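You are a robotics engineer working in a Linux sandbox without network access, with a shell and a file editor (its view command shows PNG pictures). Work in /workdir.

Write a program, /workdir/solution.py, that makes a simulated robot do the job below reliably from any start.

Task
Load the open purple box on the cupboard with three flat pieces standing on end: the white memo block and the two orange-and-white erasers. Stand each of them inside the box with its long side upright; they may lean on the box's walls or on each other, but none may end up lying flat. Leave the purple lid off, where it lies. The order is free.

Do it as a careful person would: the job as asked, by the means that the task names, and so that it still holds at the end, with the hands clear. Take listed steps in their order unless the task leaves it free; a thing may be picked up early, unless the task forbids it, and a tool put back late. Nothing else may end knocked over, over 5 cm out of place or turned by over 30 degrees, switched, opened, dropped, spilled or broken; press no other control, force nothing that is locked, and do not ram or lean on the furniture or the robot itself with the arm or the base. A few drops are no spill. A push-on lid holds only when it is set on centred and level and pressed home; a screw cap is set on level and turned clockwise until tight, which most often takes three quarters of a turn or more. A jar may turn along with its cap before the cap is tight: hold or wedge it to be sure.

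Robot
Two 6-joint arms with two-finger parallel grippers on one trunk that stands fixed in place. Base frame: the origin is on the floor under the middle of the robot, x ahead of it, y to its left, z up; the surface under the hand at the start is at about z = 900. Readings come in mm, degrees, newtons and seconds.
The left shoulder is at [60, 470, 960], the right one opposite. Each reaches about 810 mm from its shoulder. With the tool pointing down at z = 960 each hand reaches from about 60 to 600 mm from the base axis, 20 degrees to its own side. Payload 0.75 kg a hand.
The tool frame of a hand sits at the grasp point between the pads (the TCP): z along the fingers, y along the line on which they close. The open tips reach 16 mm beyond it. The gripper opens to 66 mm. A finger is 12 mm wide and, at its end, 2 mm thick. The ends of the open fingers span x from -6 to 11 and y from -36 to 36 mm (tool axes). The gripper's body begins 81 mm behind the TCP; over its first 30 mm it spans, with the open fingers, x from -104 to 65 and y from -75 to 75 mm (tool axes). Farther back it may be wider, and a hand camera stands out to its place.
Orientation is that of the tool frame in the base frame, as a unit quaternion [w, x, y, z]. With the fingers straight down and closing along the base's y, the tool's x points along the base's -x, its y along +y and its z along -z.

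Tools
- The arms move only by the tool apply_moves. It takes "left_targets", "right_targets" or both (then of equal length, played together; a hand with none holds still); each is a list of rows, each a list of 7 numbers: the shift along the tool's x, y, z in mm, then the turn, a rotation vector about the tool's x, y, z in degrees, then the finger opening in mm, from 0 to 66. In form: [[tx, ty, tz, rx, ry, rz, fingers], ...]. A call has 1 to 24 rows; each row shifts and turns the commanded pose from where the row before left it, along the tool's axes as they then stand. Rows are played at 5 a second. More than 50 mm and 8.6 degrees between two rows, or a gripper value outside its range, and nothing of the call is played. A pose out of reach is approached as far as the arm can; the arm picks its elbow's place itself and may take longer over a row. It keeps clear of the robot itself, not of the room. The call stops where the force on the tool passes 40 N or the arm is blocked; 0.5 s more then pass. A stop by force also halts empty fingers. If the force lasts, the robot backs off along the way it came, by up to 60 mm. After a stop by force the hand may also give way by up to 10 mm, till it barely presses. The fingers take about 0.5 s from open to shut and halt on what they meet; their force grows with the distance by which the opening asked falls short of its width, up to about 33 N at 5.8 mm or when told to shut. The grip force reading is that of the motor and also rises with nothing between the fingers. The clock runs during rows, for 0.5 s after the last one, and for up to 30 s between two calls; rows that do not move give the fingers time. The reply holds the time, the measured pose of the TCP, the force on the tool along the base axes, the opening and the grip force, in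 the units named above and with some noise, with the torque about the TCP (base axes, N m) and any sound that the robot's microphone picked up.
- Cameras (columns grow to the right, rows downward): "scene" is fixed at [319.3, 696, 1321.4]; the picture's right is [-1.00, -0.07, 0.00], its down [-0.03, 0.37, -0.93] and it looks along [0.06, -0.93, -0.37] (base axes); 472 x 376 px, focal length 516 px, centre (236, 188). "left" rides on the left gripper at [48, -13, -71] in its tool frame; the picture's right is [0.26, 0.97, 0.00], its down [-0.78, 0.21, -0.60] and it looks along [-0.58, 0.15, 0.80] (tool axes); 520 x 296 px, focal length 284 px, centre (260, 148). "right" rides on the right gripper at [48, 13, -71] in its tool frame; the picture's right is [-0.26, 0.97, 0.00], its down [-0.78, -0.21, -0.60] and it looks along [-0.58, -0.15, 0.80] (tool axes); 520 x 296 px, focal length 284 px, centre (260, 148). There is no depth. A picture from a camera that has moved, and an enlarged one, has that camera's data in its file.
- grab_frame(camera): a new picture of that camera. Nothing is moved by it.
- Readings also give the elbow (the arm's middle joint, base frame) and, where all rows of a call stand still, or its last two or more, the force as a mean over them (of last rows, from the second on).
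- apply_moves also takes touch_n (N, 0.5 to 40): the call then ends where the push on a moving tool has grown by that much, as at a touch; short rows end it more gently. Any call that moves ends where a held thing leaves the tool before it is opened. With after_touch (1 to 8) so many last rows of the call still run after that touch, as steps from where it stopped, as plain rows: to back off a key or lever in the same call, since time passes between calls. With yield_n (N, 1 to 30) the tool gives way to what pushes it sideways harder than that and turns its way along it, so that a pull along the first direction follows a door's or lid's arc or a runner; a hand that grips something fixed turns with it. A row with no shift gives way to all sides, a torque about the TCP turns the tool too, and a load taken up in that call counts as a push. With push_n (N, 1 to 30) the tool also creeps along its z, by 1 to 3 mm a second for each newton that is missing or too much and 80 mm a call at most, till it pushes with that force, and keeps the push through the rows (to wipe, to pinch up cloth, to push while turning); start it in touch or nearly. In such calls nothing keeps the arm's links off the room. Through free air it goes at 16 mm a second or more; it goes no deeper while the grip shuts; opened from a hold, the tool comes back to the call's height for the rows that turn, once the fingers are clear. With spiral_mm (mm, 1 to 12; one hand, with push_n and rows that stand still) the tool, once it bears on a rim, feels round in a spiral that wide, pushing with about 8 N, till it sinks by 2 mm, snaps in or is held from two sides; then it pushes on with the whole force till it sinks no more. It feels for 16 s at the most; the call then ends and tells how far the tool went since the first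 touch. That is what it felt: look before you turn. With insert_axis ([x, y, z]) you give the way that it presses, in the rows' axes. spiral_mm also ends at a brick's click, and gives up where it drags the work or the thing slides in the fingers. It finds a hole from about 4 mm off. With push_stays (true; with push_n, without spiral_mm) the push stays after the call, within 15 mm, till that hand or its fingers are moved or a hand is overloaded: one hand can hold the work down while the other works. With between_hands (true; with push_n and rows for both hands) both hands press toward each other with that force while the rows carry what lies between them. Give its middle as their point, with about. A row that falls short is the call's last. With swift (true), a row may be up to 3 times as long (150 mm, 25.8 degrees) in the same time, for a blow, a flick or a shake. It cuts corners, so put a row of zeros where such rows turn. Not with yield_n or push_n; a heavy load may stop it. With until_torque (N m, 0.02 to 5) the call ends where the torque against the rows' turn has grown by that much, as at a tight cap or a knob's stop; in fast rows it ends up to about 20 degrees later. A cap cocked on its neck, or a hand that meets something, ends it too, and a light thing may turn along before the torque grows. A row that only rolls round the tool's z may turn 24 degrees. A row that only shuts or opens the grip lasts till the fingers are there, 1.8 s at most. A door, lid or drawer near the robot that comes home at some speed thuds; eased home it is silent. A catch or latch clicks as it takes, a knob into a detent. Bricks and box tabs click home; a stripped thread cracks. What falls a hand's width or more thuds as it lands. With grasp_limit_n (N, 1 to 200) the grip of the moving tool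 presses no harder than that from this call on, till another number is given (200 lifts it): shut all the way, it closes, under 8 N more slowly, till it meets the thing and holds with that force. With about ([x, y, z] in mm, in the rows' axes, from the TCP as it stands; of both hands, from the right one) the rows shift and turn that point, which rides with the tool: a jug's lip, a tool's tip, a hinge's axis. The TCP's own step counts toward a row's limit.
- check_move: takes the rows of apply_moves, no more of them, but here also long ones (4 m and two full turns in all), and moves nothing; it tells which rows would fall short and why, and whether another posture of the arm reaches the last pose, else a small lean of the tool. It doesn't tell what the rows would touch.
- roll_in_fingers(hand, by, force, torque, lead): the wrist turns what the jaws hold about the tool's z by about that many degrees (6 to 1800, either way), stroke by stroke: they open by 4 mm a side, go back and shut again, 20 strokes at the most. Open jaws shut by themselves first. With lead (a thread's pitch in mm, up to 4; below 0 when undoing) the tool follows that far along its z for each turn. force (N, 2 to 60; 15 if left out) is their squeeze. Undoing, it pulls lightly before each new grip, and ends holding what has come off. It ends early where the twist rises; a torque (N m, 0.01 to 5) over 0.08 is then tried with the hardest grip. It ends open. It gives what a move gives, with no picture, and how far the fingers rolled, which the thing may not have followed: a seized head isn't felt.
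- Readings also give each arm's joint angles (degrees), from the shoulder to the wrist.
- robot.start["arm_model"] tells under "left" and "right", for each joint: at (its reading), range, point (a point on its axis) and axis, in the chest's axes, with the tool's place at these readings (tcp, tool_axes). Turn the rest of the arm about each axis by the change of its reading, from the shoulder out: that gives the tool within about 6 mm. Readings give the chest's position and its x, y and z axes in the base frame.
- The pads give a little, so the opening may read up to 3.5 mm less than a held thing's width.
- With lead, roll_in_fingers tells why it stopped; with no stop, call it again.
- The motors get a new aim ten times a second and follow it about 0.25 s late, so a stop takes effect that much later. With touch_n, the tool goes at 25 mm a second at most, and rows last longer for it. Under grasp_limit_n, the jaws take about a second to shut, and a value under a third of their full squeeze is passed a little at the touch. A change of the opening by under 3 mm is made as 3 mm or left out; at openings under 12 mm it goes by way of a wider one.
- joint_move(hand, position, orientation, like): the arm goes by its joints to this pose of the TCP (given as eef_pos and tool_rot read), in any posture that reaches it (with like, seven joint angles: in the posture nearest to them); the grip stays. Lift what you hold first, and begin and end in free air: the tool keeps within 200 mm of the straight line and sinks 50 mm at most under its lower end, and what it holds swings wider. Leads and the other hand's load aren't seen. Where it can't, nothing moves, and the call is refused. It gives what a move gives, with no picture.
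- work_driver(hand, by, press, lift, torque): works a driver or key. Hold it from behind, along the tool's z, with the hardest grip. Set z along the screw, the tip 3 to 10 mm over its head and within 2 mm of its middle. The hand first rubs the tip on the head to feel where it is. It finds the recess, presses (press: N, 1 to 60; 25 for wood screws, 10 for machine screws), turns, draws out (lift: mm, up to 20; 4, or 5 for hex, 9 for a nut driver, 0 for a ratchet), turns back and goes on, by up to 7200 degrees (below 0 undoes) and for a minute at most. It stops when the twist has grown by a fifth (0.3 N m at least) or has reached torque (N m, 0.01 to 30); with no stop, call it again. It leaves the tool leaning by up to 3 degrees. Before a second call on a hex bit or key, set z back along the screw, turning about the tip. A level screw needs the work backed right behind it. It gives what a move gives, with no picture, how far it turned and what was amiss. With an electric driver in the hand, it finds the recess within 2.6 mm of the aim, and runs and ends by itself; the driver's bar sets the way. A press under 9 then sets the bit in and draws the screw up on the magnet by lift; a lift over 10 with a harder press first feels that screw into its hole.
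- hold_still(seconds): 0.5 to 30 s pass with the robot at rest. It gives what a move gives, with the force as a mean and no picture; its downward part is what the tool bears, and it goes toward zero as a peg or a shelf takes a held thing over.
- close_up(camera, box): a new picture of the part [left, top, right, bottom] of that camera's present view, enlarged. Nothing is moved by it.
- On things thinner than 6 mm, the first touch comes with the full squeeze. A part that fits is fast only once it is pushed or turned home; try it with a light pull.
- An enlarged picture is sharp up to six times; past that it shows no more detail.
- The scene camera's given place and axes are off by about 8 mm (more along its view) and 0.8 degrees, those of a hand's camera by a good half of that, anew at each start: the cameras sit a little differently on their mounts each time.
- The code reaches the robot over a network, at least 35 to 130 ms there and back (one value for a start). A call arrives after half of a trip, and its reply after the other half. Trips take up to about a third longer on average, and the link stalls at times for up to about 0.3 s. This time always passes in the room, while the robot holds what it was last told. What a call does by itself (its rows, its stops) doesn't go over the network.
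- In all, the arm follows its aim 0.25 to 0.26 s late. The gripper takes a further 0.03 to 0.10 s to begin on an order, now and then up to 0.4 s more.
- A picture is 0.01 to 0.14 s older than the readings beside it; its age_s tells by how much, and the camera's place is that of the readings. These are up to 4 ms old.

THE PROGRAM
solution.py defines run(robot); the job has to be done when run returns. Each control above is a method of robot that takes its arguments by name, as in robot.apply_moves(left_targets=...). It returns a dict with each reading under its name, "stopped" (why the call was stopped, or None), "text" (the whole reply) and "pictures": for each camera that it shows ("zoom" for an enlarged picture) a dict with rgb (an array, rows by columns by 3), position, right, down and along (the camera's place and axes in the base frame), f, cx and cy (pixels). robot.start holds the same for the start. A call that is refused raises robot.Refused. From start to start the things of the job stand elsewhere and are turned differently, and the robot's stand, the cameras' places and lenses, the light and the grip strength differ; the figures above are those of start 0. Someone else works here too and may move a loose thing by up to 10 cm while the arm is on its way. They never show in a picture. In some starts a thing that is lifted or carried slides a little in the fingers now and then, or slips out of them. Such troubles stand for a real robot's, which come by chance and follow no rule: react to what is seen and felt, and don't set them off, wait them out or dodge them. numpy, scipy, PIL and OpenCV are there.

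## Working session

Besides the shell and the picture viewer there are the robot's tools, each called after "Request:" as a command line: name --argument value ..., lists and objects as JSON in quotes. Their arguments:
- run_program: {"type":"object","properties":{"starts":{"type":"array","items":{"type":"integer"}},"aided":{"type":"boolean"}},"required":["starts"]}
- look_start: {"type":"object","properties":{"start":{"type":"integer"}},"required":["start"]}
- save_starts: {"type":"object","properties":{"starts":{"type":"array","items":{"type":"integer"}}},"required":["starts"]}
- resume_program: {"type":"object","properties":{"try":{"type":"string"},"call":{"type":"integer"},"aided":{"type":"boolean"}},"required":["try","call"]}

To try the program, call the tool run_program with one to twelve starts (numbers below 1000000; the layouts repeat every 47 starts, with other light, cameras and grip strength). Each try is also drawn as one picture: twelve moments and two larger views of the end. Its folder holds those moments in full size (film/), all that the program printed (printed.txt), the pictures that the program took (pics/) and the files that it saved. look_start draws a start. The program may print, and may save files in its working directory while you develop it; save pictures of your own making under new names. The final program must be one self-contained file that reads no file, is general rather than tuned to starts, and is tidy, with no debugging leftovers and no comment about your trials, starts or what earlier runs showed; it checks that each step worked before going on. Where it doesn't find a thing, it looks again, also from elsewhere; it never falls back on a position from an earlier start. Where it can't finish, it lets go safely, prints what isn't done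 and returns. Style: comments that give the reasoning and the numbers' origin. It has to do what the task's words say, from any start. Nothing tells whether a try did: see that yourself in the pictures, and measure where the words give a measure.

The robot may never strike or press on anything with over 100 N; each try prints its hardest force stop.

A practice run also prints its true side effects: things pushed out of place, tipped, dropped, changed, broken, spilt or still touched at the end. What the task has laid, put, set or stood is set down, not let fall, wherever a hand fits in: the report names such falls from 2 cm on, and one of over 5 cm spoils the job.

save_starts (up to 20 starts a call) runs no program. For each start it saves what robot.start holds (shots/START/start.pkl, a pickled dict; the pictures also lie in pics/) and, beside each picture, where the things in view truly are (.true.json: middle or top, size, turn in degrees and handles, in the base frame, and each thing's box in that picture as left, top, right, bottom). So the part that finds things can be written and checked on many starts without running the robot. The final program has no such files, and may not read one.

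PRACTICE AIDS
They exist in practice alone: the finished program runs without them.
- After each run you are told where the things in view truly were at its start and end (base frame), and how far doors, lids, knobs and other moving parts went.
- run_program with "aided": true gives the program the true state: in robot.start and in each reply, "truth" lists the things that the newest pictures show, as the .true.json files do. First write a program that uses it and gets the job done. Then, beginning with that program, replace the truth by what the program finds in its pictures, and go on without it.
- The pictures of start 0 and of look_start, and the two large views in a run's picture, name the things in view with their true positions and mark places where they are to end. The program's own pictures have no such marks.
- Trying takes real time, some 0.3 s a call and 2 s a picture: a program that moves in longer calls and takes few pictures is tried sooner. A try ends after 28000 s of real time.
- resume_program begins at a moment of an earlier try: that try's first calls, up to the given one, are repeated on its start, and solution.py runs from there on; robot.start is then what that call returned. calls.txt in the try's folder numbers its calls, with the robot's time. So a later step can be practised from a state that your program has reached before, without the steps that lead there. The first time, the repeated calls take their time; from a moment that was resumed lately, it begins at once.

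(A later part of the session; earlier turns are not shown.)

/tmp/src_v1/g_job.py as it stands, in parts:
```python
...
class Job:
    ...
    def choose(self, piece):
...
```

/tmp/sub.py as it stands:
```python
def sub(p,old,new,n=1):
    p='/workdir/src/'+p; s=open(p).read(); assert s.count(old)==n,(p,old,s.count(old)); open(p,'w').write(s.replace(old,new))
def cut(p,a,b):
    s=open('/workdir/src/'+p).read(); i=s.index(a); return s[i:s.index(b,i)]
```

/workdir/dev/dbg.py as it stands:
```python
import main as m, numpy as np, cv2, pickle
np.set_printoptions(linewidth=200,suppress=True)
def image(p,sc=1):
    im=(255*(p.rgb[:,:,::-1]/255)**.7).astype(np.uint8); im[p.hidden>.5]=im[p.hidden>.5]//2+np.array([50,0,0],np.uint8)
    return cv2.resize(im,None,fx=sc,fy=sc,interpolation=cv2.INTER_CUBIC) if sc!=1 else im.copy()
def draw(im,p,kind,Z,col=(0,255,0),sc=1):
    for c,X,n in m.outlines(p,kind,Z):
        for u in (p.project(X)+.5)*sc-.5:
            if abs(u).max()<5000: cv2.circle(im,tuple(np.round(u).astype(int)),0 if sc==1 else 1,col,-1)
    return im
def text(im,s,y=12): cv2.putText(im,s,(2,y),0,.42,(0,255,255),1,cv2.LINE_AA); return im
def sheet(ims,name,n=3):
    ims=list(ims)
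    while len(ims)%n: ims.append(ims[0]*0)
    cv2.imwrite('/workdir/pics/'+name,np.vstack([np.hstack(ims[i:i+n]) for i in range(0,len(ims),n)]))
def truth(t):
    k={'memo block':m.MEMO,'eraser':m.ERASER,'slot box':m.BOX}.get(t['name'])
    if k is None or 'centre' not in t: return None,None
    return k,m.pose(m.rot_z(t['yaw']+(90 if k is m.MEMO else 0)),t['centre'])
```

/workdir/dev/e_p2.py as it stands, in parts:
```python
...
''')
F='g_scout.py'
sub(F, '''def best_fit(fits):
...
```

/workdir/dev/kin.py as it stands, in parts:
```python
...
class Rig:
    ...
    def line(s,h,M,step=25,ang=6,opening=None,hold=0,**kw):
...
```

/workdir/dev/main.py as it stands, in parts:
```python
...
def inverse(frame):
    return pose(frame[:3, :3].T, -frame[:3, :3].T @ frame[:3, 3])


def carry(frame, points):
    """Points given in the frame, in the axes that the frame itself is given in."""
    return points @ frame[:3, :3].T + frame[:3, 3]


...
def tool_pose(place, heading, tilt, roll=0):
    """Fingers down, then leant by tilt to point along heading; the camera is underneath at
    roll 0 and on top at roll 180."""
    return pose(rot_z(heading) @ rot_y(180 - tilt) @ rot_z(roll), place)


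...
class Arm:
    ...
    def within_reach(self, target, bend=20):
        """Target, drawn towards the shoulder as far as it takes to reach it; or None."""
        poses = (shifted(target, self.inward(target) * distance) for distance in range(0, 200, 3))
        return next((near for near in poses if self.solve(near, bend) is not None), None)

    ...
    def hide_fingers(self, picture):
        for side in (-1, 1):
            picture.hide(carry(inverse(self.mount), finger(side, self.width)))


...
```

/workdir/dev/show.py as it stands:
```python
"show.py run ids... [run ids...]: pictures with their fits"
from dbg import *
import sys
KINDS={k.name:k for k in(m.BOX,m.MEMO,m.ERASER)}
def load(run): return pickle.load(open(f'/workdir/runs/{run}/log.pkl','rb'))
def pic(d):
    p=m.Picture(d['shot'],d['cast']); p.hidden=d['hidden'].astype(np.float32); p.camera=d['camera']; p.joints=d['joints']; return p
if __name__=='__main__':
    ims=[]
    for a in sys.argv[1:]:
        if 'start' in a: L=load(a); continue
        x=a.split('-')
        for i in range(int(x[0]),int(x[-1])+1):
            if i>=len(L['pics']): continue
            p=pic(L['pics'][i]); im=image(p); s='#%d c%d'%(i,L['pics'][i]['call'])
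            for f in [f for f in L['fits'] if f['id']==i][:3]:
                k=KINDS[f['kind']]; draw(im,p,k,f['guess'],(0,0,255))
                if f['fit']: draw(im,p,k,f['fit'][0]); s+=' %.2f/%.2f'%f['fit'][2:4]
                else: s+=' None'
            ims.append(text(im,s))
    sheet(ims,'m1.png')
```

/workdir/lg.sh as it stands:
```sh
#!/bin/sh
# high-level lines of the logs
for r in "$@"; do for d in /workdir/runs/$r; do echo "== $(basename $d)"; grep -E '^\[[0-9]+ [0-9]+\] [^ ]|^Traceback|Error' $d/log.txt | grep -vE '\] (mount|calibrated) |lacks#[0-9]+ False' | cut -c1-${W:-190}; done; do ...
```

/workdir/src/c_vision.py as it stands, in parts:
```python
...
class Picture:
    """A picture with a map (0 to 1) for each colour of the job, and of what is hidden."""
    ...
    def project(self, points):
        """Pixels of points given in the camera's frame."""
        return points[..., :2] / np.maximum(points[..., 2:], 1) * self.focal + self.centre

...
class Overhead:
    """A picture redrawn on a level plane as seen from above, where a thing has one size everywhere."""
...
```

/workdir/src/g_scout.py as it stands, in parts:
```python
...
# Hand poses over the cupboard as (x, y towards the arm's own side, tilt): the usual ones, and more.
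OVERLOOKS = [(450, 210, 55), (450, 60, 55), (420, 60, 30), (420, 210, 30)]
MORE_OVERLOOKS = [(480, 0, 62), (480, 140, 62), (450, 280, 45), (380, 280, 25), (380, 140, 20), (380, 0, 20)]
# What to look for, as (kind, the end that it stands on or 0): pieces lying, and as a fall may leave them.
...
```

```bash
cd /workdir; awk -F'[][ ]' '$2>=60 && $2<=135 || $2>=230 && $2<=335' runs/042_start241/log.txt | cut -c1-170 | grep -vE 'jump|grip'; python3 - <<'E'
import cv2,glob,numpy as np
fs=sorted(glob.glob('runs/042_start241/chart*.png'))+sorted(glob.glob('runs/041_start147/chart*.png')); print(fs)
cv2.imwrite('pics/charts.png',cv2.resize(np.hstack([cv2.copyMakeBorder(cv2.imread(f),2,2,2,2,cv2.BORDER_CONSTANT,value=(255,0,0)) for f in fs]),None,fx=1.5,fy=1.5))
E
```

```text
[61 62]  seen#22 left box 0.93/1.00 spot 0 dc 1.1 [500.3  46.  929.1] yaw 8.6 tilt 0.2 d [ 0.1 -0.4 -0.3]
[61 62] calibrated left [ 0.3  0.1  0.1  0.3  0.2  2.2 -0.1  1.3  1.4 -0.2  0.1 -1.  -0.2  0.1  0. ]
[65 65]  seen#24 left memo block 0.99/0.84 spot 1 dc 0.8 [614.6 259.7 907.4] yaw 63.4 tilt 0.3 d [-2.7  0.5  0.3]
[66 65]  seen#25 left eraser 0.97/1.00 spot 2 dc 5.7 [461.7 280.  906.9] yaw -36.4 tilt 0.6 d [-0.2 -2.5  1.1]
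[73 73]  seen#28 left eraser 0.82/1.00 spot 3 dc 17.5 [340.3  -7.7 906.5] yaw 99.7 tilt 1.8 d [-0.9  0.5  0.7]
[79 80]  seen#30 right box 0.93/0.95 spot 0 dc 6.3 [500.2  45.7 930. ] yaw 8.9 tilt 0.4 d [-0.1 -0.3  1. ]
[80 82]   move right [ 494.    -4.2 1120. ] err [-1.1 -0.5 -3.9 -0.4  0.4 -0.1] q [ 41.  32.  46.  24.  61. 151.] F [-21.3, -18.0, -10.9]
[83 88]   move right [ 451.2    5.8 1045.4] err [-0.4  0.9 -0.2  0.4  0.1  0. ] q [  60.   25.   74.  -46.   42. -117.] F [2.5, 3.9, 6.1]
[85 88]  seen#32 right box 0.98/1.00 spot 0 dc 2.7 [500.2  45.6 929.3] yaw 8.7 tilt 0.4 d [-0.  -0.1 -0.8]
[89 91]  seen#34 right eraser 0.99/1.00 spot 3 dc 6.0 [339.4  -8.8 906.4] yaw 99.1 tilt 0.6 d [-1.  -1.1 -0. ]
[93 96] LOOK FAILED #36 eraser
[97 99]  seen#38 right eraser 0.95/1.00 spot 3 dc 6.0 [339.1  -9.9 905.7] yaw 99.6 tilt 0.7 d [-0.2 -1.1 -0.7]
[101 102]  seen#40 right eraser 0.93/1.00 spot 3 dc 3.7 [339.3 -10.6 906.2] yaw 99.1 tilt 0.6 d [ 0.1 -0.7  0.4]
[105 106]  seen#42 right eraser 0.99/1.00 spot 3 dc 3.1 [338.6 -10.2 906.1] yaw 99.0 tilt 0.6 d [-0.6  0.4 -0.1]
[109 109]  seen#44 right box 0.92/0.95 spot 0 dc 3.4 [499.7  43.5 929.4] yaw 9.2 tilt 0.5 d [-0.4 -2.1  0.1]
[109 109] calibrated right [-0.1 -0.6  0.3  0.3 -0.7 -3.8 -0.   0.5 -2.1 -1.2  0.5  0.8  0.  -0.1 -0. ]
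[135 134] PICK eraser left 1 35 cost 0.3
[232 268]  seen#96 left box 0.93/0.77 spot 0 dc 0.5 [499.6  43.8 929.1] yaw 8.8 tilt 0.1 d [0.1 0.2 0.3]
[234 268]  standing#98 True eras 0.92/1.00 [496.7   7.2 934.8] lean 1
[234 268] PUT done 
[260 292] RECOVER 
[280 315]  seen#114 left memo block 0.99/0.84 spot 4 dc 0.4 [613.7 256.5 906.7] yaw 63.5 tilt 0.1 d [-0.4  0.5 -0.4]
[306 337] DRAW [613.7 256.5 906.7] yaw 63.5 tilt 0.1 -> [576.  223.7] open 19
[312 349]  seen#124 left memo block 1.00/1.00 spot 4 dc 1.3 [612.7 256.5 907.1] yaw 63.4 tilt 0.2 d [-1.  -0.   0.4]
[314 355]   move left [628.9 250.2 948.4] err [ 0.   2.   0.8 -0.1 -0.5 -0.1] q [-21.  40.  52.  -0.  67.  -2.] F [-24.8, 9.8, -5.0]
[315 356]   move left [626.1 251.3 953.4] err [ 1.7  0.4  4.8 -0.  -0.3 -0.1] q [-21.  40.  51.  -0.  68.  -2.] F [4.2, -1.1, -5.5]
[316 358]   move left [628.9 250.2 948.4] err [-2.  -0.  -7.3  0.1  1.1 -0.1] q [-21.  42.  51.  -1.  68.  -2.] F [-17.8, 7.5, -2.1]
[317 359]   move left [626.1 251.3 953.4] err [ 1.  -1.   0.6 -0.2 -0.2 -0. ] q [-21.  40.  51.  -0.  68.  -2.] F [29.6, -11.1, 4.4]
[318 360]   move left [628.9 250.2 948.4] err [ 2.2 -0.5  3.  -0.2 -0.7  0.4] q [-21.  41.  51.  -0.  67.  -3.] F [-25.0, 11.3, -6.1]
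[319 362]   move left [626.1 251.3 953.4] err [-1.  -0.8 -0.4 -0.   0.2 -0.2] q [-21.  40.  52.  -0.  68.  -2.] F [21.3, -8.5, 0.7]
[320 363]   move left [628.9 250.2 948.4] err [ 1.5  0.2  0.9 -0.2 -0.3  0.1] q [-21.  41.  51.  -0.  67.  -2.] F [-12.4, 4.6, 0.6]
[320 363]   settle left [ 1.5  0.2  0.9 -0.2 -0.3  0.1]
[321 365]   move left [628.9 250.2 925.2] err [ 2.   1.3  7.1 -0.1 -0.6  0.4] q [-21.  41.  54.   0.  64.  -2.] F [14.7, -5.1, 15.8]
[322 370]   move left [553.5 184.6 925.2] err [ 3.4  2.2  7.7 -0.  -1.   0.1] q [-31.  32.  70.   4.  57. -14.] F [20.2, -10.3, 2.7]
[323 373]   move left [ 553.5  184.6 1022.2] err [-1.2  0.2 -1.7  0.2  0.3 -0.1] q [-31.  30.  56.   3.  74. -12.] F [-19.9, 12.9, -8.4]
[329 377]  seen#127 left memo block 1.00/0.85 spot 5 dc 0.3 [563.1 209.3 907.1] yaw 57.6 tilt 0.2 d [-11.9 -14.4  -0. ]
[329 377] drawn [563.1 209.3 907.1] yaw 57.6 tilt 0.2
['runs/042_start241/chart135.png', 'runs/042_start241/chart260.png', 'runs/042_start241/chart306.png', 'runs/042_start241/chart355.png', 'runs/041_start147/chart137.png', 'runs/041_start147/chart430.png']
```

View /workdir/pics/charts.png

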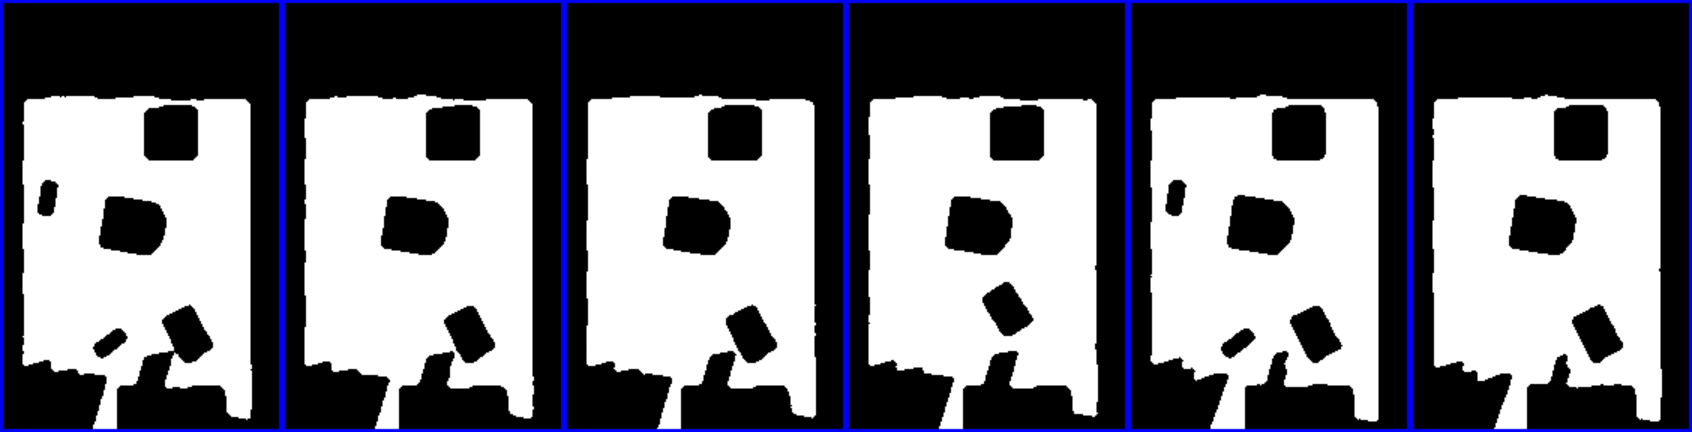

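```bash
cd /workdir/dev; python3 - <<'E'
from show import *
L=load('042_start241'); P=[pic(d) for d in L['pics'] if 235<=d['call']<=260]
print(len(P)); ims=[]
for p in P:
    im=image(p)
    for x in range(300,760,50):
        for y in range(-300,500,50):
            q=m.carry(m.inverse(p.camera),np.array([[x,y,900.]]))
            if q[0,2]>20:
                u=p.project(q)[0]
                if abs(u).max()<2000: cv2.circle(im,tuple(np.round(u).astype(int).tolist()),2,(0,0,255) if (x,y)==(550,300) or (x,y)==(550,350) else (0,255,0),-1)
    ims.append(im)
sheet(ims,'m1.png')
E
```

```text
8
```

View /workdir/pics/m1.png

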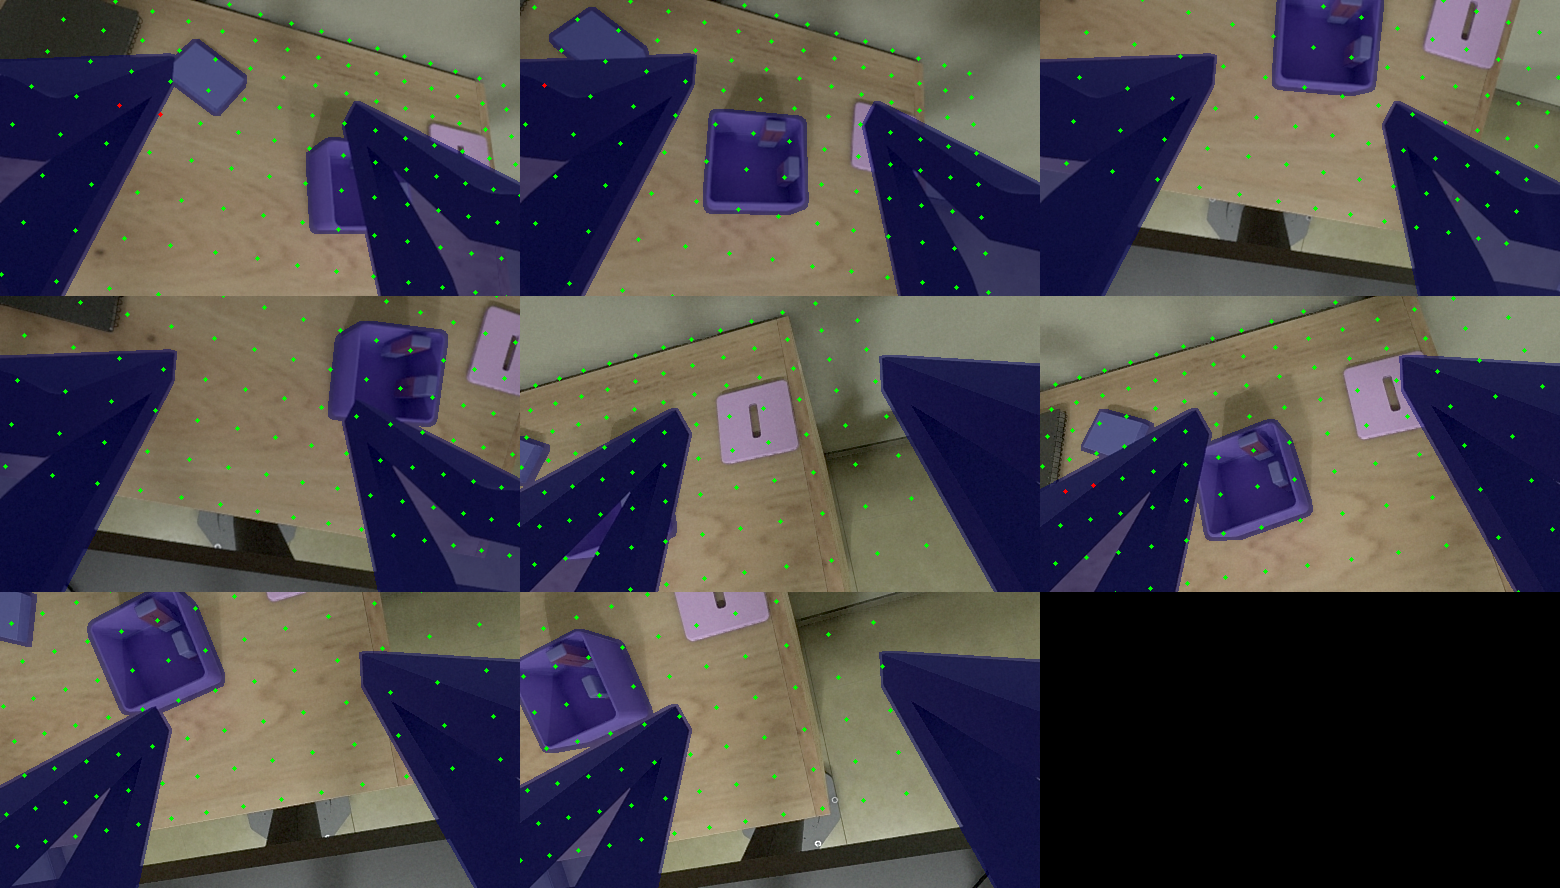

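```bash
cd /workdir/dev; cat > t19.py <<'E'
import pickle,types,numpy as np,main as m,cv2
D=pickle.load(open('/workdir/runs/042_start241/log.pkl','rb'))
arms=[m.Arm(types.SimpleNamespace(start=D['start']),n) for n in('left','right')]
def cover(views):
    tot=0
    for a in arms:
        for x,y,t in views:
            tool=a.within_reach(m.tool_pose((x,y*a.side,m.HIGH),0,t,180))
            p=m.Picture(D['start']['pictures'][a.name]); p.camera=tool@a.mount; a.hide_fingers(p)
            tot=tot+m.Overhead(p,900,*m.AREA,3).known
    return tot
ims=[]
for extra in([],[(450,280,45)],[(380,280,25)],[(450,280,45),(380,280,25)],[(420,290,40)],[(450,300,50),(380,300,25)]):
    c=cover(m.OVERLOOKS+extra); im=cv2.cvtColor(np.choose(np.minimum(c,3),[0,110,190,255]).astype(np.uint8),cv2.COLOR_GRAY2BGR)
    for y in(-300,0,300): cv2.line(im,(0,(y+400)//3),(183,(y+400)//3),(0,0,255))
    for x in(300,500,700): cv2.line(im,((x-250)//3,0),((x-250)//3,283),(0,0,255))
    ims.append(cv2.copyMakeBorder(im,2,2,2,2,cv2.BORDER_CONSTANT,value=(255,0,0)))
cv2.imwrite('/workdir/pics/m1.png',cv2.resize(np.hstack(ims),None,fx=1.4,fy=1.4))
E
python3 t19.py
```

```text
(no output)
```

View /workdir/pics/m1.png

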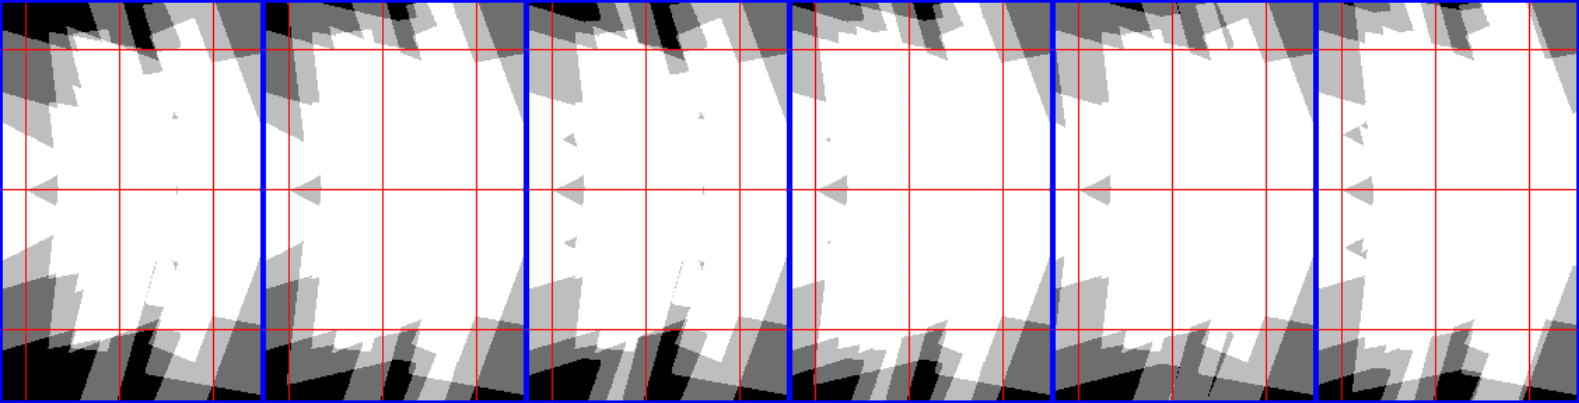

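```bash
cd /workdir/dev; python3 - <<'E'
from sub import *
sub('g_scout.py','(420, 60, 30), (420, 210, 30)]','(420, 60, 30), (420, 210, 30), (420, 290, 40)]')
sub('g_scout.py','(480, 140, 62), (450, 280, 45), (380, 280, 25)','(480, 140, 62), (450, 280, 55), (380, 280, 25)')
E
cd ..; ./build.sh; cp dev/wrapper.py solution.py
```

```text
(no output)
```

Request:
run_program --starts '[251,252,253,254,255,256,257,258,259,260,261,262]'

```text
start 251: the program ran to its end; ended at 440 s after 365 calls; force stops 0; side effects: none; picture: runs/043_start251/film.png
truly, at the start (base frame, mm): memo block middle [474.0, 80.0, 907.0], turned -68.0 degrees; eraser middle [376.0, -69.0, 906.0], turned -45.0 degrees; eraser middle [553.0, -156.0, 906.0], turned -167.0 degrees; slotted lid middle [580.0, -290.0, 904.0], turned 0.0 degrees; slot box middle [661.0, -133.0, 929.0], turned -167.0 degrees; notebook middle [580.0, 280.0, 906.0], turned 90.0 degrees; book middle [543.0, 426.0, 1017.0], turned -90.0 degrees
truly, at the end (base frame, mm): memo block middle [655.0, -136.0, 945.0], turned 103.0 degrees; slot box top [662.0, -133.0, 904.0], turned -167.0 degrees; eraser middle [679.0, -149.0, 935.0], turned 149.0 degrees; eraser middle [697.0, -134.0, 935.0], turned -31.0 degrees; book middle [543.0, 426.0, 1017.0], turned -90.0 degrees; book middle [543.0, 463.0, 1017.0], turned -90.0 degrees; notebook middle [580.0, 280.0, 906.0], turned 90.0 degrees; slotted lid middle [580.0, -290.0, 904.0], turned 0.0 degrees
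truly, parts that move: right cupboard door slides from 0 (shut) to 335 (open) mm: 0 at the start, 0 to 0 on the way, 0 at the end
Trouble: the eraser is no longer where it was.
All three pieces were stood in the box.
done t 439.6 calls 365

start 252: the program ran to its end; ended at 487 s after 396 calls; force stops 0; side effects: none; picture: runs/043_start252/film.png
truly, at the start (base frame, mm): memo block middle [407.0, 183.0, 907.0], turned -78.0 degrees; eraser middle [506.0, 168.0, 906.0], turned 45.0 degrees; eraser middle [398.0, -224.0, 906.0], turned 94.0 degrees; slotted lid middle [580.0, -190.0, 904.0], turned 0.0 degrees; slot box middle [617.0, -23.0, 929.0], turned 148.0 degrees
truly, at the end (base frame, mm): memo block middle [599.0, -14.0, 945.0], turned 62.0 degrees; eraser middle [635.0, -35.0, 935.0], turned -77.0 degrees; eraser middle [631.0, 10.0, 935.0], turned -77.0 degrees; notebook middle [580.0, 380.0, 906.0], turned 90.0 degrees; slotted lid middle [580.0, -190.0, 904.0], turned 0.0 degrees
All three pieces were stood in the box.
done t 487.2 calls 396

start 253: the program ran to its end; ended at 708 s after 598 calls; force stops 2, the hardest at 40 N; side effects: none; picture: runs/043_start253/film.png
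truly, at the start (base frame, mm): memo block middle [402.0, 85.0, 907.0], turned -93.0 degrees; slot box top [681.0, -62.0, 904.0], turned 61.0 degrees; eraser middle [513.0, 149.0, 906.0], turned -23.0 degrees; eraser middle [385.0, -143.0, 906.0], turned -149.0 degrees; slotted lid middle [580.0, -240.0, 904.0], turned 0.0 degrees; notebook middle [580.0, 330.0, 906.0], turned 90.0 degrees; slot box middle [681.0, -62.0, 929.0], turned 61.0 degrees
truly, at the end (base frame, mm): memo block middle [699.0, -47.0, 945.0], turned -54.0 degrees; eraser middle [513.0, 149.0, 906.0], turned -23.0 degrees; eraser middle [657.0, -70.0, 935.0], turned 23.0 degrees; glue stick middle [380.0, 550.0, 948.0], turned 0.0 degrees; book middle [543.0, 476.0, 1017.0], turned -90.0 degrees; book middle [543.0, 513.0, 1017.0], turned -90.0 degrees; book middle [543.0, 550.0, 1017.0], turned -90.0 degrees; notebook middle [580.0, 330.0, 906.0], turned 90.0 degrees; slotted lid middle [580.0, -240.0, 904.0], turned 0.0 degrees
Trouble: neither arm can get at the eraser.
Trouble: neither arm can get at the eraser.
Trouble: neither arm can get at the eraser.
Trouble: neither arm can get at the eraser.
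Trouble: neither arm can get at the eraser.
Trouble: neither arm can get at the eraser.
Not done: not standing in the box: eraser.
done t 707.6 calls 598

start 254: the program ran to its end; ended at 447 s after 397 calls; force stops 0; side effects: none; picture: runs/043_start254/film.png
truly, at the start (base frame, mm): memo block middle [646.0, 206.0, 907.0], turned -45.0 degrees; eraser middle [339.0, 197.0, 906.0], turned -63.0 degrees; eraser middle [341.0, 58.0, 906.0], turned 118.0 degrees; slot box middle [491.0, 78.0, 929.0], turned -1.0 degrees; slotted lid middle [580.0, -90.0, 904.0], turned 0.0 degrees; notebook middle [580.0, 480.0, 906.0], turned 90.0 degrees; book middle [543.0, 626.0, 1017.0], turned -90.0 degrees
truly, at the end (base frame, mm): memo block middle [514.0, 84.0, 945.0], turned 89.0 degrees; slot box top [492.0, 76.0, 904.0], turned -1.0 degrees; eraser middle [527.0, 59.0, 935.0], turned 151.0 degrees; eraser middle [481.0, 39.0, 935.0], turned -29.0 degrees; notebook middle [580.0, 480.0, 906.0], turned 90.0 degrees; slot box middle [492.0, 76.0, 929.0], turned -1.0 degrees
truly, parts that move: right cupboard door slides from 0 (shut) to 335 (open) mm: 0 at the start, 0 to 0 on the way, 0 at the end
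All three pieces were stood in the box.
done t 446.6 calls 397

start 255: the program ran to its end; ended at 476 s after 429 calls; force stops 0; side effects: none; picture: runs/043_start255/film.png
truly, at the start (base frame, mm): memo block middle [592.0, 258.0, 907.0], turned 93.0 degrees; slot box top [396.0, 120.0, 904.0], turned 12.0 degrees; eraser middle [379.0, 265.0, 906.0], turned -7.0 degrees; eraser middle [526.0, 55.0, 906.0], turned 134.0 degrees; slot box middle [396.0, 120.0, 929.0], turned 12.0 degrees; notebook middle [580.0, 480.0, 906.0], turned 90.0 degrees; book middle [543.0, 626.0, 1017.0], turned -90.0 degrees; glue stick middle [380.0, 700.0, 948.0], turned 0.0 degrees
truly, at the end (base frame, mm): memo block middle [415.0, 120.0, 945.0], turned -79.0 degrees; slot box top [397.0, 120.0, 904.0], turned 12.0 degrees; eraser middle [435.0, 108.0, 935.0], turned -173.0 degrees; eraser middle [428.0, 144.0, 935.0], turned 7.0 degrees; slot box middle [397.0, 120.0, 929.0], turned 12.0 degrees; book middle [543.0, 626.0, 1017.0], turned -90.0 degrees; glue stick middle [380.0, 700.0, 948.0], turned 0.0 degrees; notebook middle [580.0, 480.0, 906.0], turned 90.0 degrees
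All three pieces were stood in the box.
done t 476.0 calls 429

start 256: the program ran to its end; ended at 416 s after 380 calls; force stops 0; side effects: none; picture: runs/043_start256/film.png
truly, at the start (base frame, mm): memo block middle [631.0, 312.0, 907.0], turned 101.0 degrees; eraser middle [384.0, 309.0, 906.0], turned 27.0 degrees; eraser middle [380.0, -35.0, 906.0], turned 71.0 degrees; slotted lid middle [580.0, -90.0, 904.0], turned 0.0 degrees; slot box middle [590.0, 42.0, 929.0], turned -25.0 degrees; notebook middle [580.0, 480.0, 906.0], turned 90.0 degrees; book middle [543.0, 626.0, 1017.0], turned -90.0 degrees
truly, at the end (base frame, mm): memo block middle [592.0, 41.0, 945.0], turned -115.0 degrees; slot box top [590.0, 42.0, 904.0], turned -25.0 degrees; eraser middle [619.0, 17.0, 935.0], turned 130.0 degrees; eraser middle [600.0, 16.0, 935.0], turned -51.0 degrees; book middle [543.0, 626.0, 1017.0], turned -90.0 degrees; notebook middle [580.0, 480.0, 906.0], turned 90.0 degrees; book middle [543.0, 663.0, 1017.0], turned -90.0 degrees
All three pieces were stood in the box. The last look did not show one eraser.
done t 416.3 calls 380

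start 257: the program ran to its end; ended at 499 s after 428 calls; force stops 0; side effects: none; picture: runs/043_start257/film.png
truly, at the start (base frame, mm): memo block middle [522.0, 185.0, 907.0], turned 113.0 degrees; eraser middle [544.0, 98.0, 906.0], turned -2.0 degrees; eraser middle [381.0, -260.0, 906.0], turned 143.0 degrees; glue stick middle [430.0, 550.0, 948.0], turned 0.0 degrees; book middle [593.0, 550.0, 1017.0], turned -90.0 degrees; slot box middle [546.0, -67.0, 929.0], turned -36.0 degrees; book middle [593.0, 513.0, 1017.0], turned -90.0 degrees; book middle [593.0, 476.0, 1017.0], turned -90.0 degrees; slotted lid middle [630.0, -240.0, 904.0], turned 0.0 degrees
truly, at the end (base frame, mm): memo block middle [548.0, -72.0, 945.0], turned -146.0 degrees; slot box top [545.0, -67.0, 904.0], turned -36.0 degrees; eraser middle [548.0, -95.0, 935.0], turned -174.0 degrees; eraser middle [552.0, -28.0, 935.0], turned -174.0 degrees; glue stick middle [430.0, 550.0, 948.0], turned 0.0 degrees; book middle [593.0, 476.0, 1017.0], turned -90.0 degrees; book middle [593.0, 513.0, 1017.0], turned -90.0 degrees; book middle [593.0, 550.0, 1017.0], turned -90.0 degrees
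Trouble: the right arm stopped in row 6 (right hand): the held thing left the tool; the commanded pose is now the measured one.
Trouble: the right arm stopped in row 4 (right hand): the held thing left the tool; the commanded pose is now the measured one.
All three pieces were stood in the box.
done t 499.4 calls 428

start 258: the program ran to its end; ended at 462 s after 405 calls; force stops 0; side effects: none; picture: runs/043_start258/film.png
truly, at the start (base frame, mm): memo block middle [556.0, 62.0, 907.0], turned 27.0 degrees; eraser middle [360.0, 33.0, 906.0], turned -15.0 degrees; eraser middle [369.0, -143.0, 906.0], turned -20.0 degrees; slotted lid middle [580.0, -290.0, 904.0], turned 0.0 degrees; notebook middle [580.0, 280.0, 906.0], turned 90.0 degrees; slot box middle [648.0, -104.0, 929.0], turned 83.0 degrees; book middle [543.0, 426.0, 1017.0], turned -90.0 degrees; glue stick middle [380.0, 500.0, 948.0], turned 0.0 degrees
truly, at the end (base frame, mm): memo block middle [644.0, -104.0, 945.0], turned 88.0 degrees; eraser middle [664.0, -82.0, 935.0], turned -172.0 degrees; eraser middle [683.0, -121.0, 935.0], turned -173.0 degrees; glue stick middle [380.0, 500.0, 948.0], turned 0.0 degrees; book middle [543.0, 426.0, 1017.0], turned -90.0 degrees; book middle [543.0, 463.0, 1017.0], turned -90.0 degrees; book middle [543.0, 500.0, 1017.0], turned -90.0 degrees; notebook middle [580.0, 280.0, 906.0], turned 90.0 degrees; slotted lid middle [580.0, -290.0, 904.0], turned 0.0 degrees
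Trouble: the eraser is no longer where it was.
All three pieces were stood in the box.
done t 462.1 calls 405

start 259: the program ran to its end; ended at 478 s after 432 calls; force stops 0; side effects: none; picture: runs/043_start259/film.png
truly, at the start (base frame, mm): memo block middle [679.0, 124.0, 907.0], turned -174.0 degrees; slot box top [612.0, -25.0, 904.0], turned -10.0 degrees; eraser middle [526.0, 123.0, 906.0], turned -76.0 degrees; eraser middle [451.0, -133.0, 906.0], turned -74.0 degrees; slotted lid middle [580.0, -190.0, 904.0], turned 0.0 degrees; slot box middle [612.0, -25.0, 929.0], turned -10.0 degrees; notebook middle [580.0, 380.0, 906.0], turned 90.0 degrees
truly, at the end (base frame, mm): memo block middle [610.0, -22.0, 945.0], turned 65.0 degrees; slot box top [612.0, -25.0, 904.0], turned -10.0 degrees; eraser middle [617.0, -52.0, 935.0], turned 144.0 degrees; eraser middle [635.0, -20.0, 935.0], turned -36.0 degrees; book middle [543.0, 526.0, 1017.0], turned -90.0 degrees; book middle [543.0, 563.0, 1017.0], turned -90.0 degrees; notebook middle [580.0, 380.0, 906.0], turned 90.0 degrees; slotted lid middle [580.0, -190.0, 904.0], turned 0.0 degrees
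All three pieces were stood in the box.
done t 478.2 calls 432

start 260: the program ran to its end; ended at 746 s after 637 calls; force stops 0; side effects: none; picture: runs/043_start260/film.png
truly, at the start (base frame, mm): memo block middle [426.0, -49.0, 907.0], turned 11.0 degrees; eraser middle [345.0, 39.0, 906.0], turned 148.0 degrees; eraser middle [533.0, -158.0, 906.0], turned -152.0 degrees; slotted lid middle [580.0, -290.0, 904.0], turned 0.0 degrees; notebook middle [580.0, 280.0, 906.0], turned 90.0 degrees; slot box middle [669.0, -86.0, 929.0], turned 159.0 degrees; book middle [543.0, 426.0, 1017.0], turned -90.0 degrees; glue stick middle [380.0, 500.0, 948.0], turned 0.0 degrees
truly, at the end (base frame, mm): memo block middle [666.0, -93.0, 945.0], turned 155.0 degrees; slot box top [669.0, -86.0, 904.0], turned 159.0 degrees; eraser middle [673.0, -52.0, 935.0], turned -138.0 degrees; eraser middle [692.0, -86.0, 935.0], turned 42.0 degrees; book middle [543.0, 426.0, 1017.0], turned -90.0 degrees; book middle [543.0, 463.0, 1017.0], turned -90.0 degrees; book middle [543.0, 500.0, 1017.0], turned -90.0 degrees; slotted lid middle [580.0, -290.0, 904.0], turned 0.0 degrees; notebook middle [580.0, 280.0, 906.0], turned 90.0 degrees
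Trouble: there is no way into the box with the eraser as it is held.
Trouble: there is no way into the box with the eraser as it is held.
Trouble: something is under the eraser.
Trouble: there is no way into the box with the eraser as it is held.
Trouble: there is no way into the box with the eraser as it is held.
All three pieces were stood in the box. The last look did not show one eraser.
done t 746.2 calls 637

start 261: the program ran to its end; ended at 408 s after 358 calls; force stops 0; side effects: none; picture: runs/043_start261/film.png
truly, at the start (base frame, mm): memo block middle [640.0, 187.0, 907.0], turned 8.0 degrees; eraser middle [479.0, 156.0, 906.0], turned 111.0 degrees; eraser middle [465.0, -161.0, 906.0], turned -76.0 degrees; glue stick middle [430.0, 550.0, 948.0], turned 0.0 degrees; slot box middle [536.0, 21.0, 929.0], turned -63.0 degrees; book middle [593.0, 550.0, 1017.0], turned -90.0 degrees; book middle [593.0, 513.0, 1017.0], turned -90.0 degrees; book middle [593.0, 476.0, 1017.0], turned -90.0 degrees; slotted lid middle [630.0, -240.0, 904.0], turned 0.0 degrees
truly, at the end (base frame, mm): memo block middle [543.0, -1.0, 945.0], turned -158.0 degrees; slot box top [537.0, 21.0, 904.0], turned -63.0 degrees; eraser middle [539.0, -20.0, 935.0], turned -72.0 degrees; eraser middle [540.0, 47.0, 935.0], turned -72.0 degrees; glue stick middle [430.0, 550.0, 948.0], turned 0.0 degrees; book middle [593.0, 476.0, 1017.0], turned -90.0 degrees; book middle [593.0, 513.0, 1017.0], turned -90.0 degrees; book middle [593.0, 550.0, 1017.0], turned -90.0 degrees; notebook middle [630.0, 330.0, 906.0], turned 90.0 degrees
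All three pieces were stood in the box.
done t 408.3 calls 358

start 262: the program ran to its end; ended at 439 s after 410 calls; force stops 0; side effects: none; picture: runs/043_start262/film.png
truly, at the start (base frame, mm): memo block middle [420.0, 262.0, 907.0], turned 21.0 degrees; eraser middle [460.0, 70.0, 906.0], turned -42.0 degrees; eraser middle [463.0, -108.0, 906.0], turned -133.0 degrees; slotted lid middle [580.0, -90.0, 904.0], turned 0.0 degrees; slot box middle [669.0, 79.0, 929.0], turned 66.0 degrees; notebook middle [580.0, 480.0, 906.0], turned 90.0 degrees
truly, at the end (base frame, mm): memo block middle [667.0, 79.0, 945.0], turned 61.0 degrees; slot box top [669.0, 79.0, 904.0], turned 66.0 degrees; eraser middle [694.0, 48.0, 935.0], turned 109.0 degrees; eraser middle [672.0, 50.0, 935.0], turned -71.0 degrees; book middle [543.0, 626.0, 1017.0], turned -90.0 degrees; book middle [543.0, 663.0, 1017.0], turned -90.0 degrees; book middle [543.0, 700.0, 1017.0], turned -90.0 degrees
All three pieces were stood in the box.
done t 439.2 calls 410
```

```bash
cd /workdir; W=200 ./lg.sh '043_start253' '043_start260' | grep -vE 'standing#|fallen#'; grep -h calibrated runs/043_start2{53,60}/log.txt; python3 - <<'E'
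import cv2,glob,numpy as np
fs=sorted(glob.glob('runs/043_start253/chart*.png'))[:6]; print(fs)
cv2.imwrite('pics/charts.png',cv2.resize(np.hstack([cv2.copyMakeBorder(cv2.imread(f),2,2,2,2,cv2.BORDER_CONSTANT,value=(255,0,0)) for f in fs]),None,fx=1.3,fy=1.3))
E
```

```text
== 043_start253
[132 127] PICK eraser right -1 35 cost 5.6
[153 158] hoist [[362.0, -165.0, 958.0], [422.0, -165.0, 958.0], [422.0, -165.0, 1038.0]] 0.0s
[158 163] hold#61 True 0.93/0.66 [ 6.9 -0.2  8.6  0.8 13.6 -0.1] at [ 443.7 -151.  1011. ] yaw -149.9 tilt 13.8 w 20.7 
[163 172] hold#64 True 0.98/0.81 [-0.2 -0.   2.8 -0.2  3.1  0.2] at [ 676.4 -193.1 1018.5] yaw -142.1 tilt 93.0 w 20.9 
[185 191] lowered [-0.7 -0.2  1.6  0.  -0.3  0.1]
[185 191] let go [661.6 -79.8 936.4] yaw -170.4 tilt 90.2 q [30. 59.]
[194 199] PUT done 
[226 230] PICK memo block left 1 20 cost 0.0
[241 262] hoist [[374.0, 82.0, 960.0], [414.0, 82.0, 960.0], [414.0, 82.0, 1040.0]] 0.0s
[246 266] LAY [423.3  99.5 919.6]
[246 266] hoist [[425.0, 101.0, 960.0], [465.0, 181.0, 960.0], [465.0, 181.0, 1040.0]] 0.1s
[250 274] hold#101 True 0.99/0.82 [ 0.9 -0.   2.4  0.1  4.4 -0. ] at [ 442.7  162.2 1026.3] yaw -140.2 tilt 4.8 w 57.0 
[258 286] lowered [-0.8  0.  -4.5 -0.4  0.1  0.3]
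[258 286] let go [400.4  80.8 906. ] yaw -139.8 tilt 4.0 q [63. 86.]
[298 324] PICK memo block right -1 25 cost 1.3
[321 366] hoist [[374.0, 60.0, 961.0], [434.0, -0.0, 961.0], [434.0, -0.0, 1041.0]] 0.0s
[331 380] hold#126 True 0.99/0.81 [-5.3 -0.2  5.7  0.6  3.1 -0.2] at [ 597.8 -133.3 1024.6] yaw -133.9 tilt 91.1 w 57.0 
[351 396] STOP time_s: 396.0
[351 396] TROUBLE in send the right arm stopped in row 4 (right hand): the force on the tool passed its limit at 40 N (the readings are from after the stop); the commanded pose is now the measured one
[353 398] STOP time_s: 398.0
[353 398] TROUBLE in send the right arm stopped in row 1 (right hand): the force on the tool passed its limit at 40 N (the readings are from after the stop); the commanded pose is now the measured one
[360 405] inched right [-3.7 -1.   0.2 -0.2  0.5  0.3]
[361 407] lowered [-0.8  0.1  0.   0.6 -0.5  0.2]
[361 407] let go [702.9 -52.7 945. ] yaw 28.4 tilt 88.7 q [37. 28.]
[370 415] PUT done 
[402 447] RECOVER 
[438 490] RECOVER 
[480 543] RECOVER 
[516 587] RECOVER 
[558 639] RECOVER 
[594 686] RECOVER 
== 043_start260
[122 128] PICK eraser right -1 35 cost 2.9
[137 147] hoist [[503.0, -178.0, 1038.0]] 0.0s
[152 161] LOOK FAILED #63 box
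[161 173] lowered [ 0.8  0.7  0.8  0.9 -0.3 -0. ]
[161 173] let go [692.7 -92.2 935.6] yaw -107.7 tilt 90.9 q [44. 36.]
[170 181] PUT done 
[202 213] PICK eraser left -1 20 cost 0.0
[221 243] hoist [[323.0, 50.0, 957.0], [423.0, 90.0, 957.0], [423.0, 90.0, 1037.0]] 0.0s
[226 248] LAY [351.6  70.1 919.6]
[226 248] hoist [[353.0, 72.0, 957.0], [453.0, 112.0, 957.0], [453.0, 112.0, 1037.0]] 0.0s
[236 265] lowered [ 0.5 -1.9 -0.4 -0.6 -0.1 -0.1]
[236 265] let go [341.1  48.6 905.4] yaw 59.9 tilt 0.6 q [82. 67.]
[244 273] PICK eraser right 1 35 cost 4.3
[263 301] hoist [[326.0, 22.0, 957.0], [426.0, 42.0, 957.0], [426.0, 42.0, 1037.0]] 0.0s
[268 306] hold#102 True 0.93/0.65 [ 1.5  0.5 -2.1 -1.5  0.9  0. ] at [ 440.1   61.3 1019.3] yaw 59.9 tilt 1.1 w 21.0 
[268 306] TROUBLE in put there is no way into the box with the eraser as it is held
[268 306] RECOVER 
[270 311] LAY [327.9  25.6 919.8]
[270 311] hoist [[326.0, 22.0, 957.0], [446.0, 42.0, 957.0], [446.0, 42.0, 1037.0]] 0.0s
[284 328] lowered [ 0.5  0.4  0.6  0.4 -0.3  0. ]
[284 328] let go [340.6  48.  906.9] yaw 60.4 tilt 0.4 q [91. 28.]
[293 339] PICK eraser right 1 35 cost 4.3
[308 360] hoist [[326.0, 23.0, 957.0], [426.0, 43.0, 957.0], [426.0, 43.0, 1037.0]] 0.0s
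[313 366] TROUBLE in put there is no way into the box with the eraser as it is held
[313 366] RECOVER 
[315 371] LAY [328.4  26.7 919.6]
[315 371] hoist [[326.0, 23.0, 957.0], [426.0, 43.0, 957.0], [426.0, 43.0, 1037.0]] 0.0s
[326 381] BLOCKED [-2.8 -5.3 16.7 -0.2 -0.  -0. ]
[326 381] TROUBLE in lay something is under the eraser
[326 381] RECOVER 
[328 385] LAY [368.5  26.8 919.7]
[328 385] hoist [[366.0, 23.0, 957.0], [426.0, 43.0, 957.0], [426.0, 43.0, 1037.0]] 0.0s
[338 397] lowered [ 0.3  1.7 -0.6  0.7 -0.2  0.1]
[338 397] let go [381.6  51.7 906.7] yaw 60.2 tilt 1.5 q [84. 31.]
[347 409] PICK eraser right 1 35 cost 4.3
[364 432] hoist [[366.0, 26.0, 957.0], [426.0, 46.0, 957.0], [426.0, 46.0, 1037.0]] 0.0s
[369 437] TROUBLE in put there is no way into the box with the eraser as it is held
[369 437] RECOVER 
[371 442] LAY [368.7  30.4 919.7]
[371 442] hoist [[366.0, 26.0, 957.0], [426.0, 46.0, 957.0], [426.0, 46.0, 1037.0]] 0.0s
[381 454] lowered [ 1.   0.1 -1.2  0.2 -0.4 -0.2]
[381 454] let go [382.6  53.  906.5] yaw 59.4 tilt 1.0 q [84. 31.]
[390 466] PICK eraser right 1 35 cost 4.3
[405 486] hoist [[367.0, 28.0, 957.0], [427.0, 48.0, 957.0], [427.0, 48.0, 1037.0]] 0.0s
[410 491] TROUBLE in put there is no way into the box with the eraser as it is held
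[410 491] RECOVER 
[412 496] LAY [369.4  32.4 919.5]
[412 496] hoist [[367.0, 28.0, 957.0], [427.0, 48.0, 957.0], [427.0, 48.0, 1037.0]] 0.0s
[422 508] lowered [ 1.1  2.6  0.8  0.9 -0.6  0.1]
[422 508] let go [384.5  58.6 908.5] yaw 58.7 tilt 0.9 q [83. 31.]
[431 520] PICK eraser right 1 35 cost 4.3
[448 542] hoist [[369.0, 34.0, 957.0], [429.0, 54.0, 957.0], [429.0, 54.0, 1037.0]] 0.0s
[453 547] hold#162 True 0.98/0.63 [ 1.4  0.6 -2.  -1.1  0.7 -0.5] at [ 445.9   76.6 1022.7] yaw 57.4 tilt 0.7 w 21.0 
[472 569] lowered [ 1.6  1.2  2.7  0.9 -0.7 -0.3]
[472 569] let go [671.  -53.7 937.7] yaw -134.3 tilt 87.7 q [36. 40.]
[481 578] PUT done 
[481 578] PICK memo block right 1 30 cost 1.2
[496 596] hoist [[432.0, -88.0, 960.0], [452.0, -88.0, 960.0], [452.0, -88.0, 1040.0]] 0.0s
[509 611] LOOK FAILED #191 box
[509 611] FIND BOX
[527 645] lowered [ 1.   1.4  0.2  0.3 -0.7  0.2]
[527 645] let go [665.2 -96.9 945.6] yaw -98.2 tilt 88.6 q [46. 46.]
[536 652] PUT done 
[633 740] inspected, unseen ['eraser']
[42 46] calibrated right [ 0.   0.2 -0.2 -3.4  0.5  1.   0.  -0.  -0.3 -0.2  0.3  0.1  0.1  0.1  0. ]
[92 95] calibrated left [ 0.1  0.  -0.3 -1.  -1.7  2.3  0.1 -1.8 -1.4 -1.4  0.5  0.2  0.  -0.1  0. ]
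[48 57] calibrated right [-0.  -0.2  0.3 -0.6  0.9 -0.4 -0.   0.  -0.6  0.1 -0.1 -0.   0.1  0.  -0. ]
[90 100] calibrated left [ 0.5 -0.4  0.1 -2.2 -0.3 -1.5  0.  -0.3 -2.  -0.8  0.1  0.5 -0.1 -0.1 -0. ]
['runs/043_start253/chart132.png', 'runs/043_start253/chart226.png', 'runs/043_start253/chart298.png', 'runs/043_start253/chart402.png', 'runs/043_start253/chart438.png', 'runs/043_start253/chart480.png']
```

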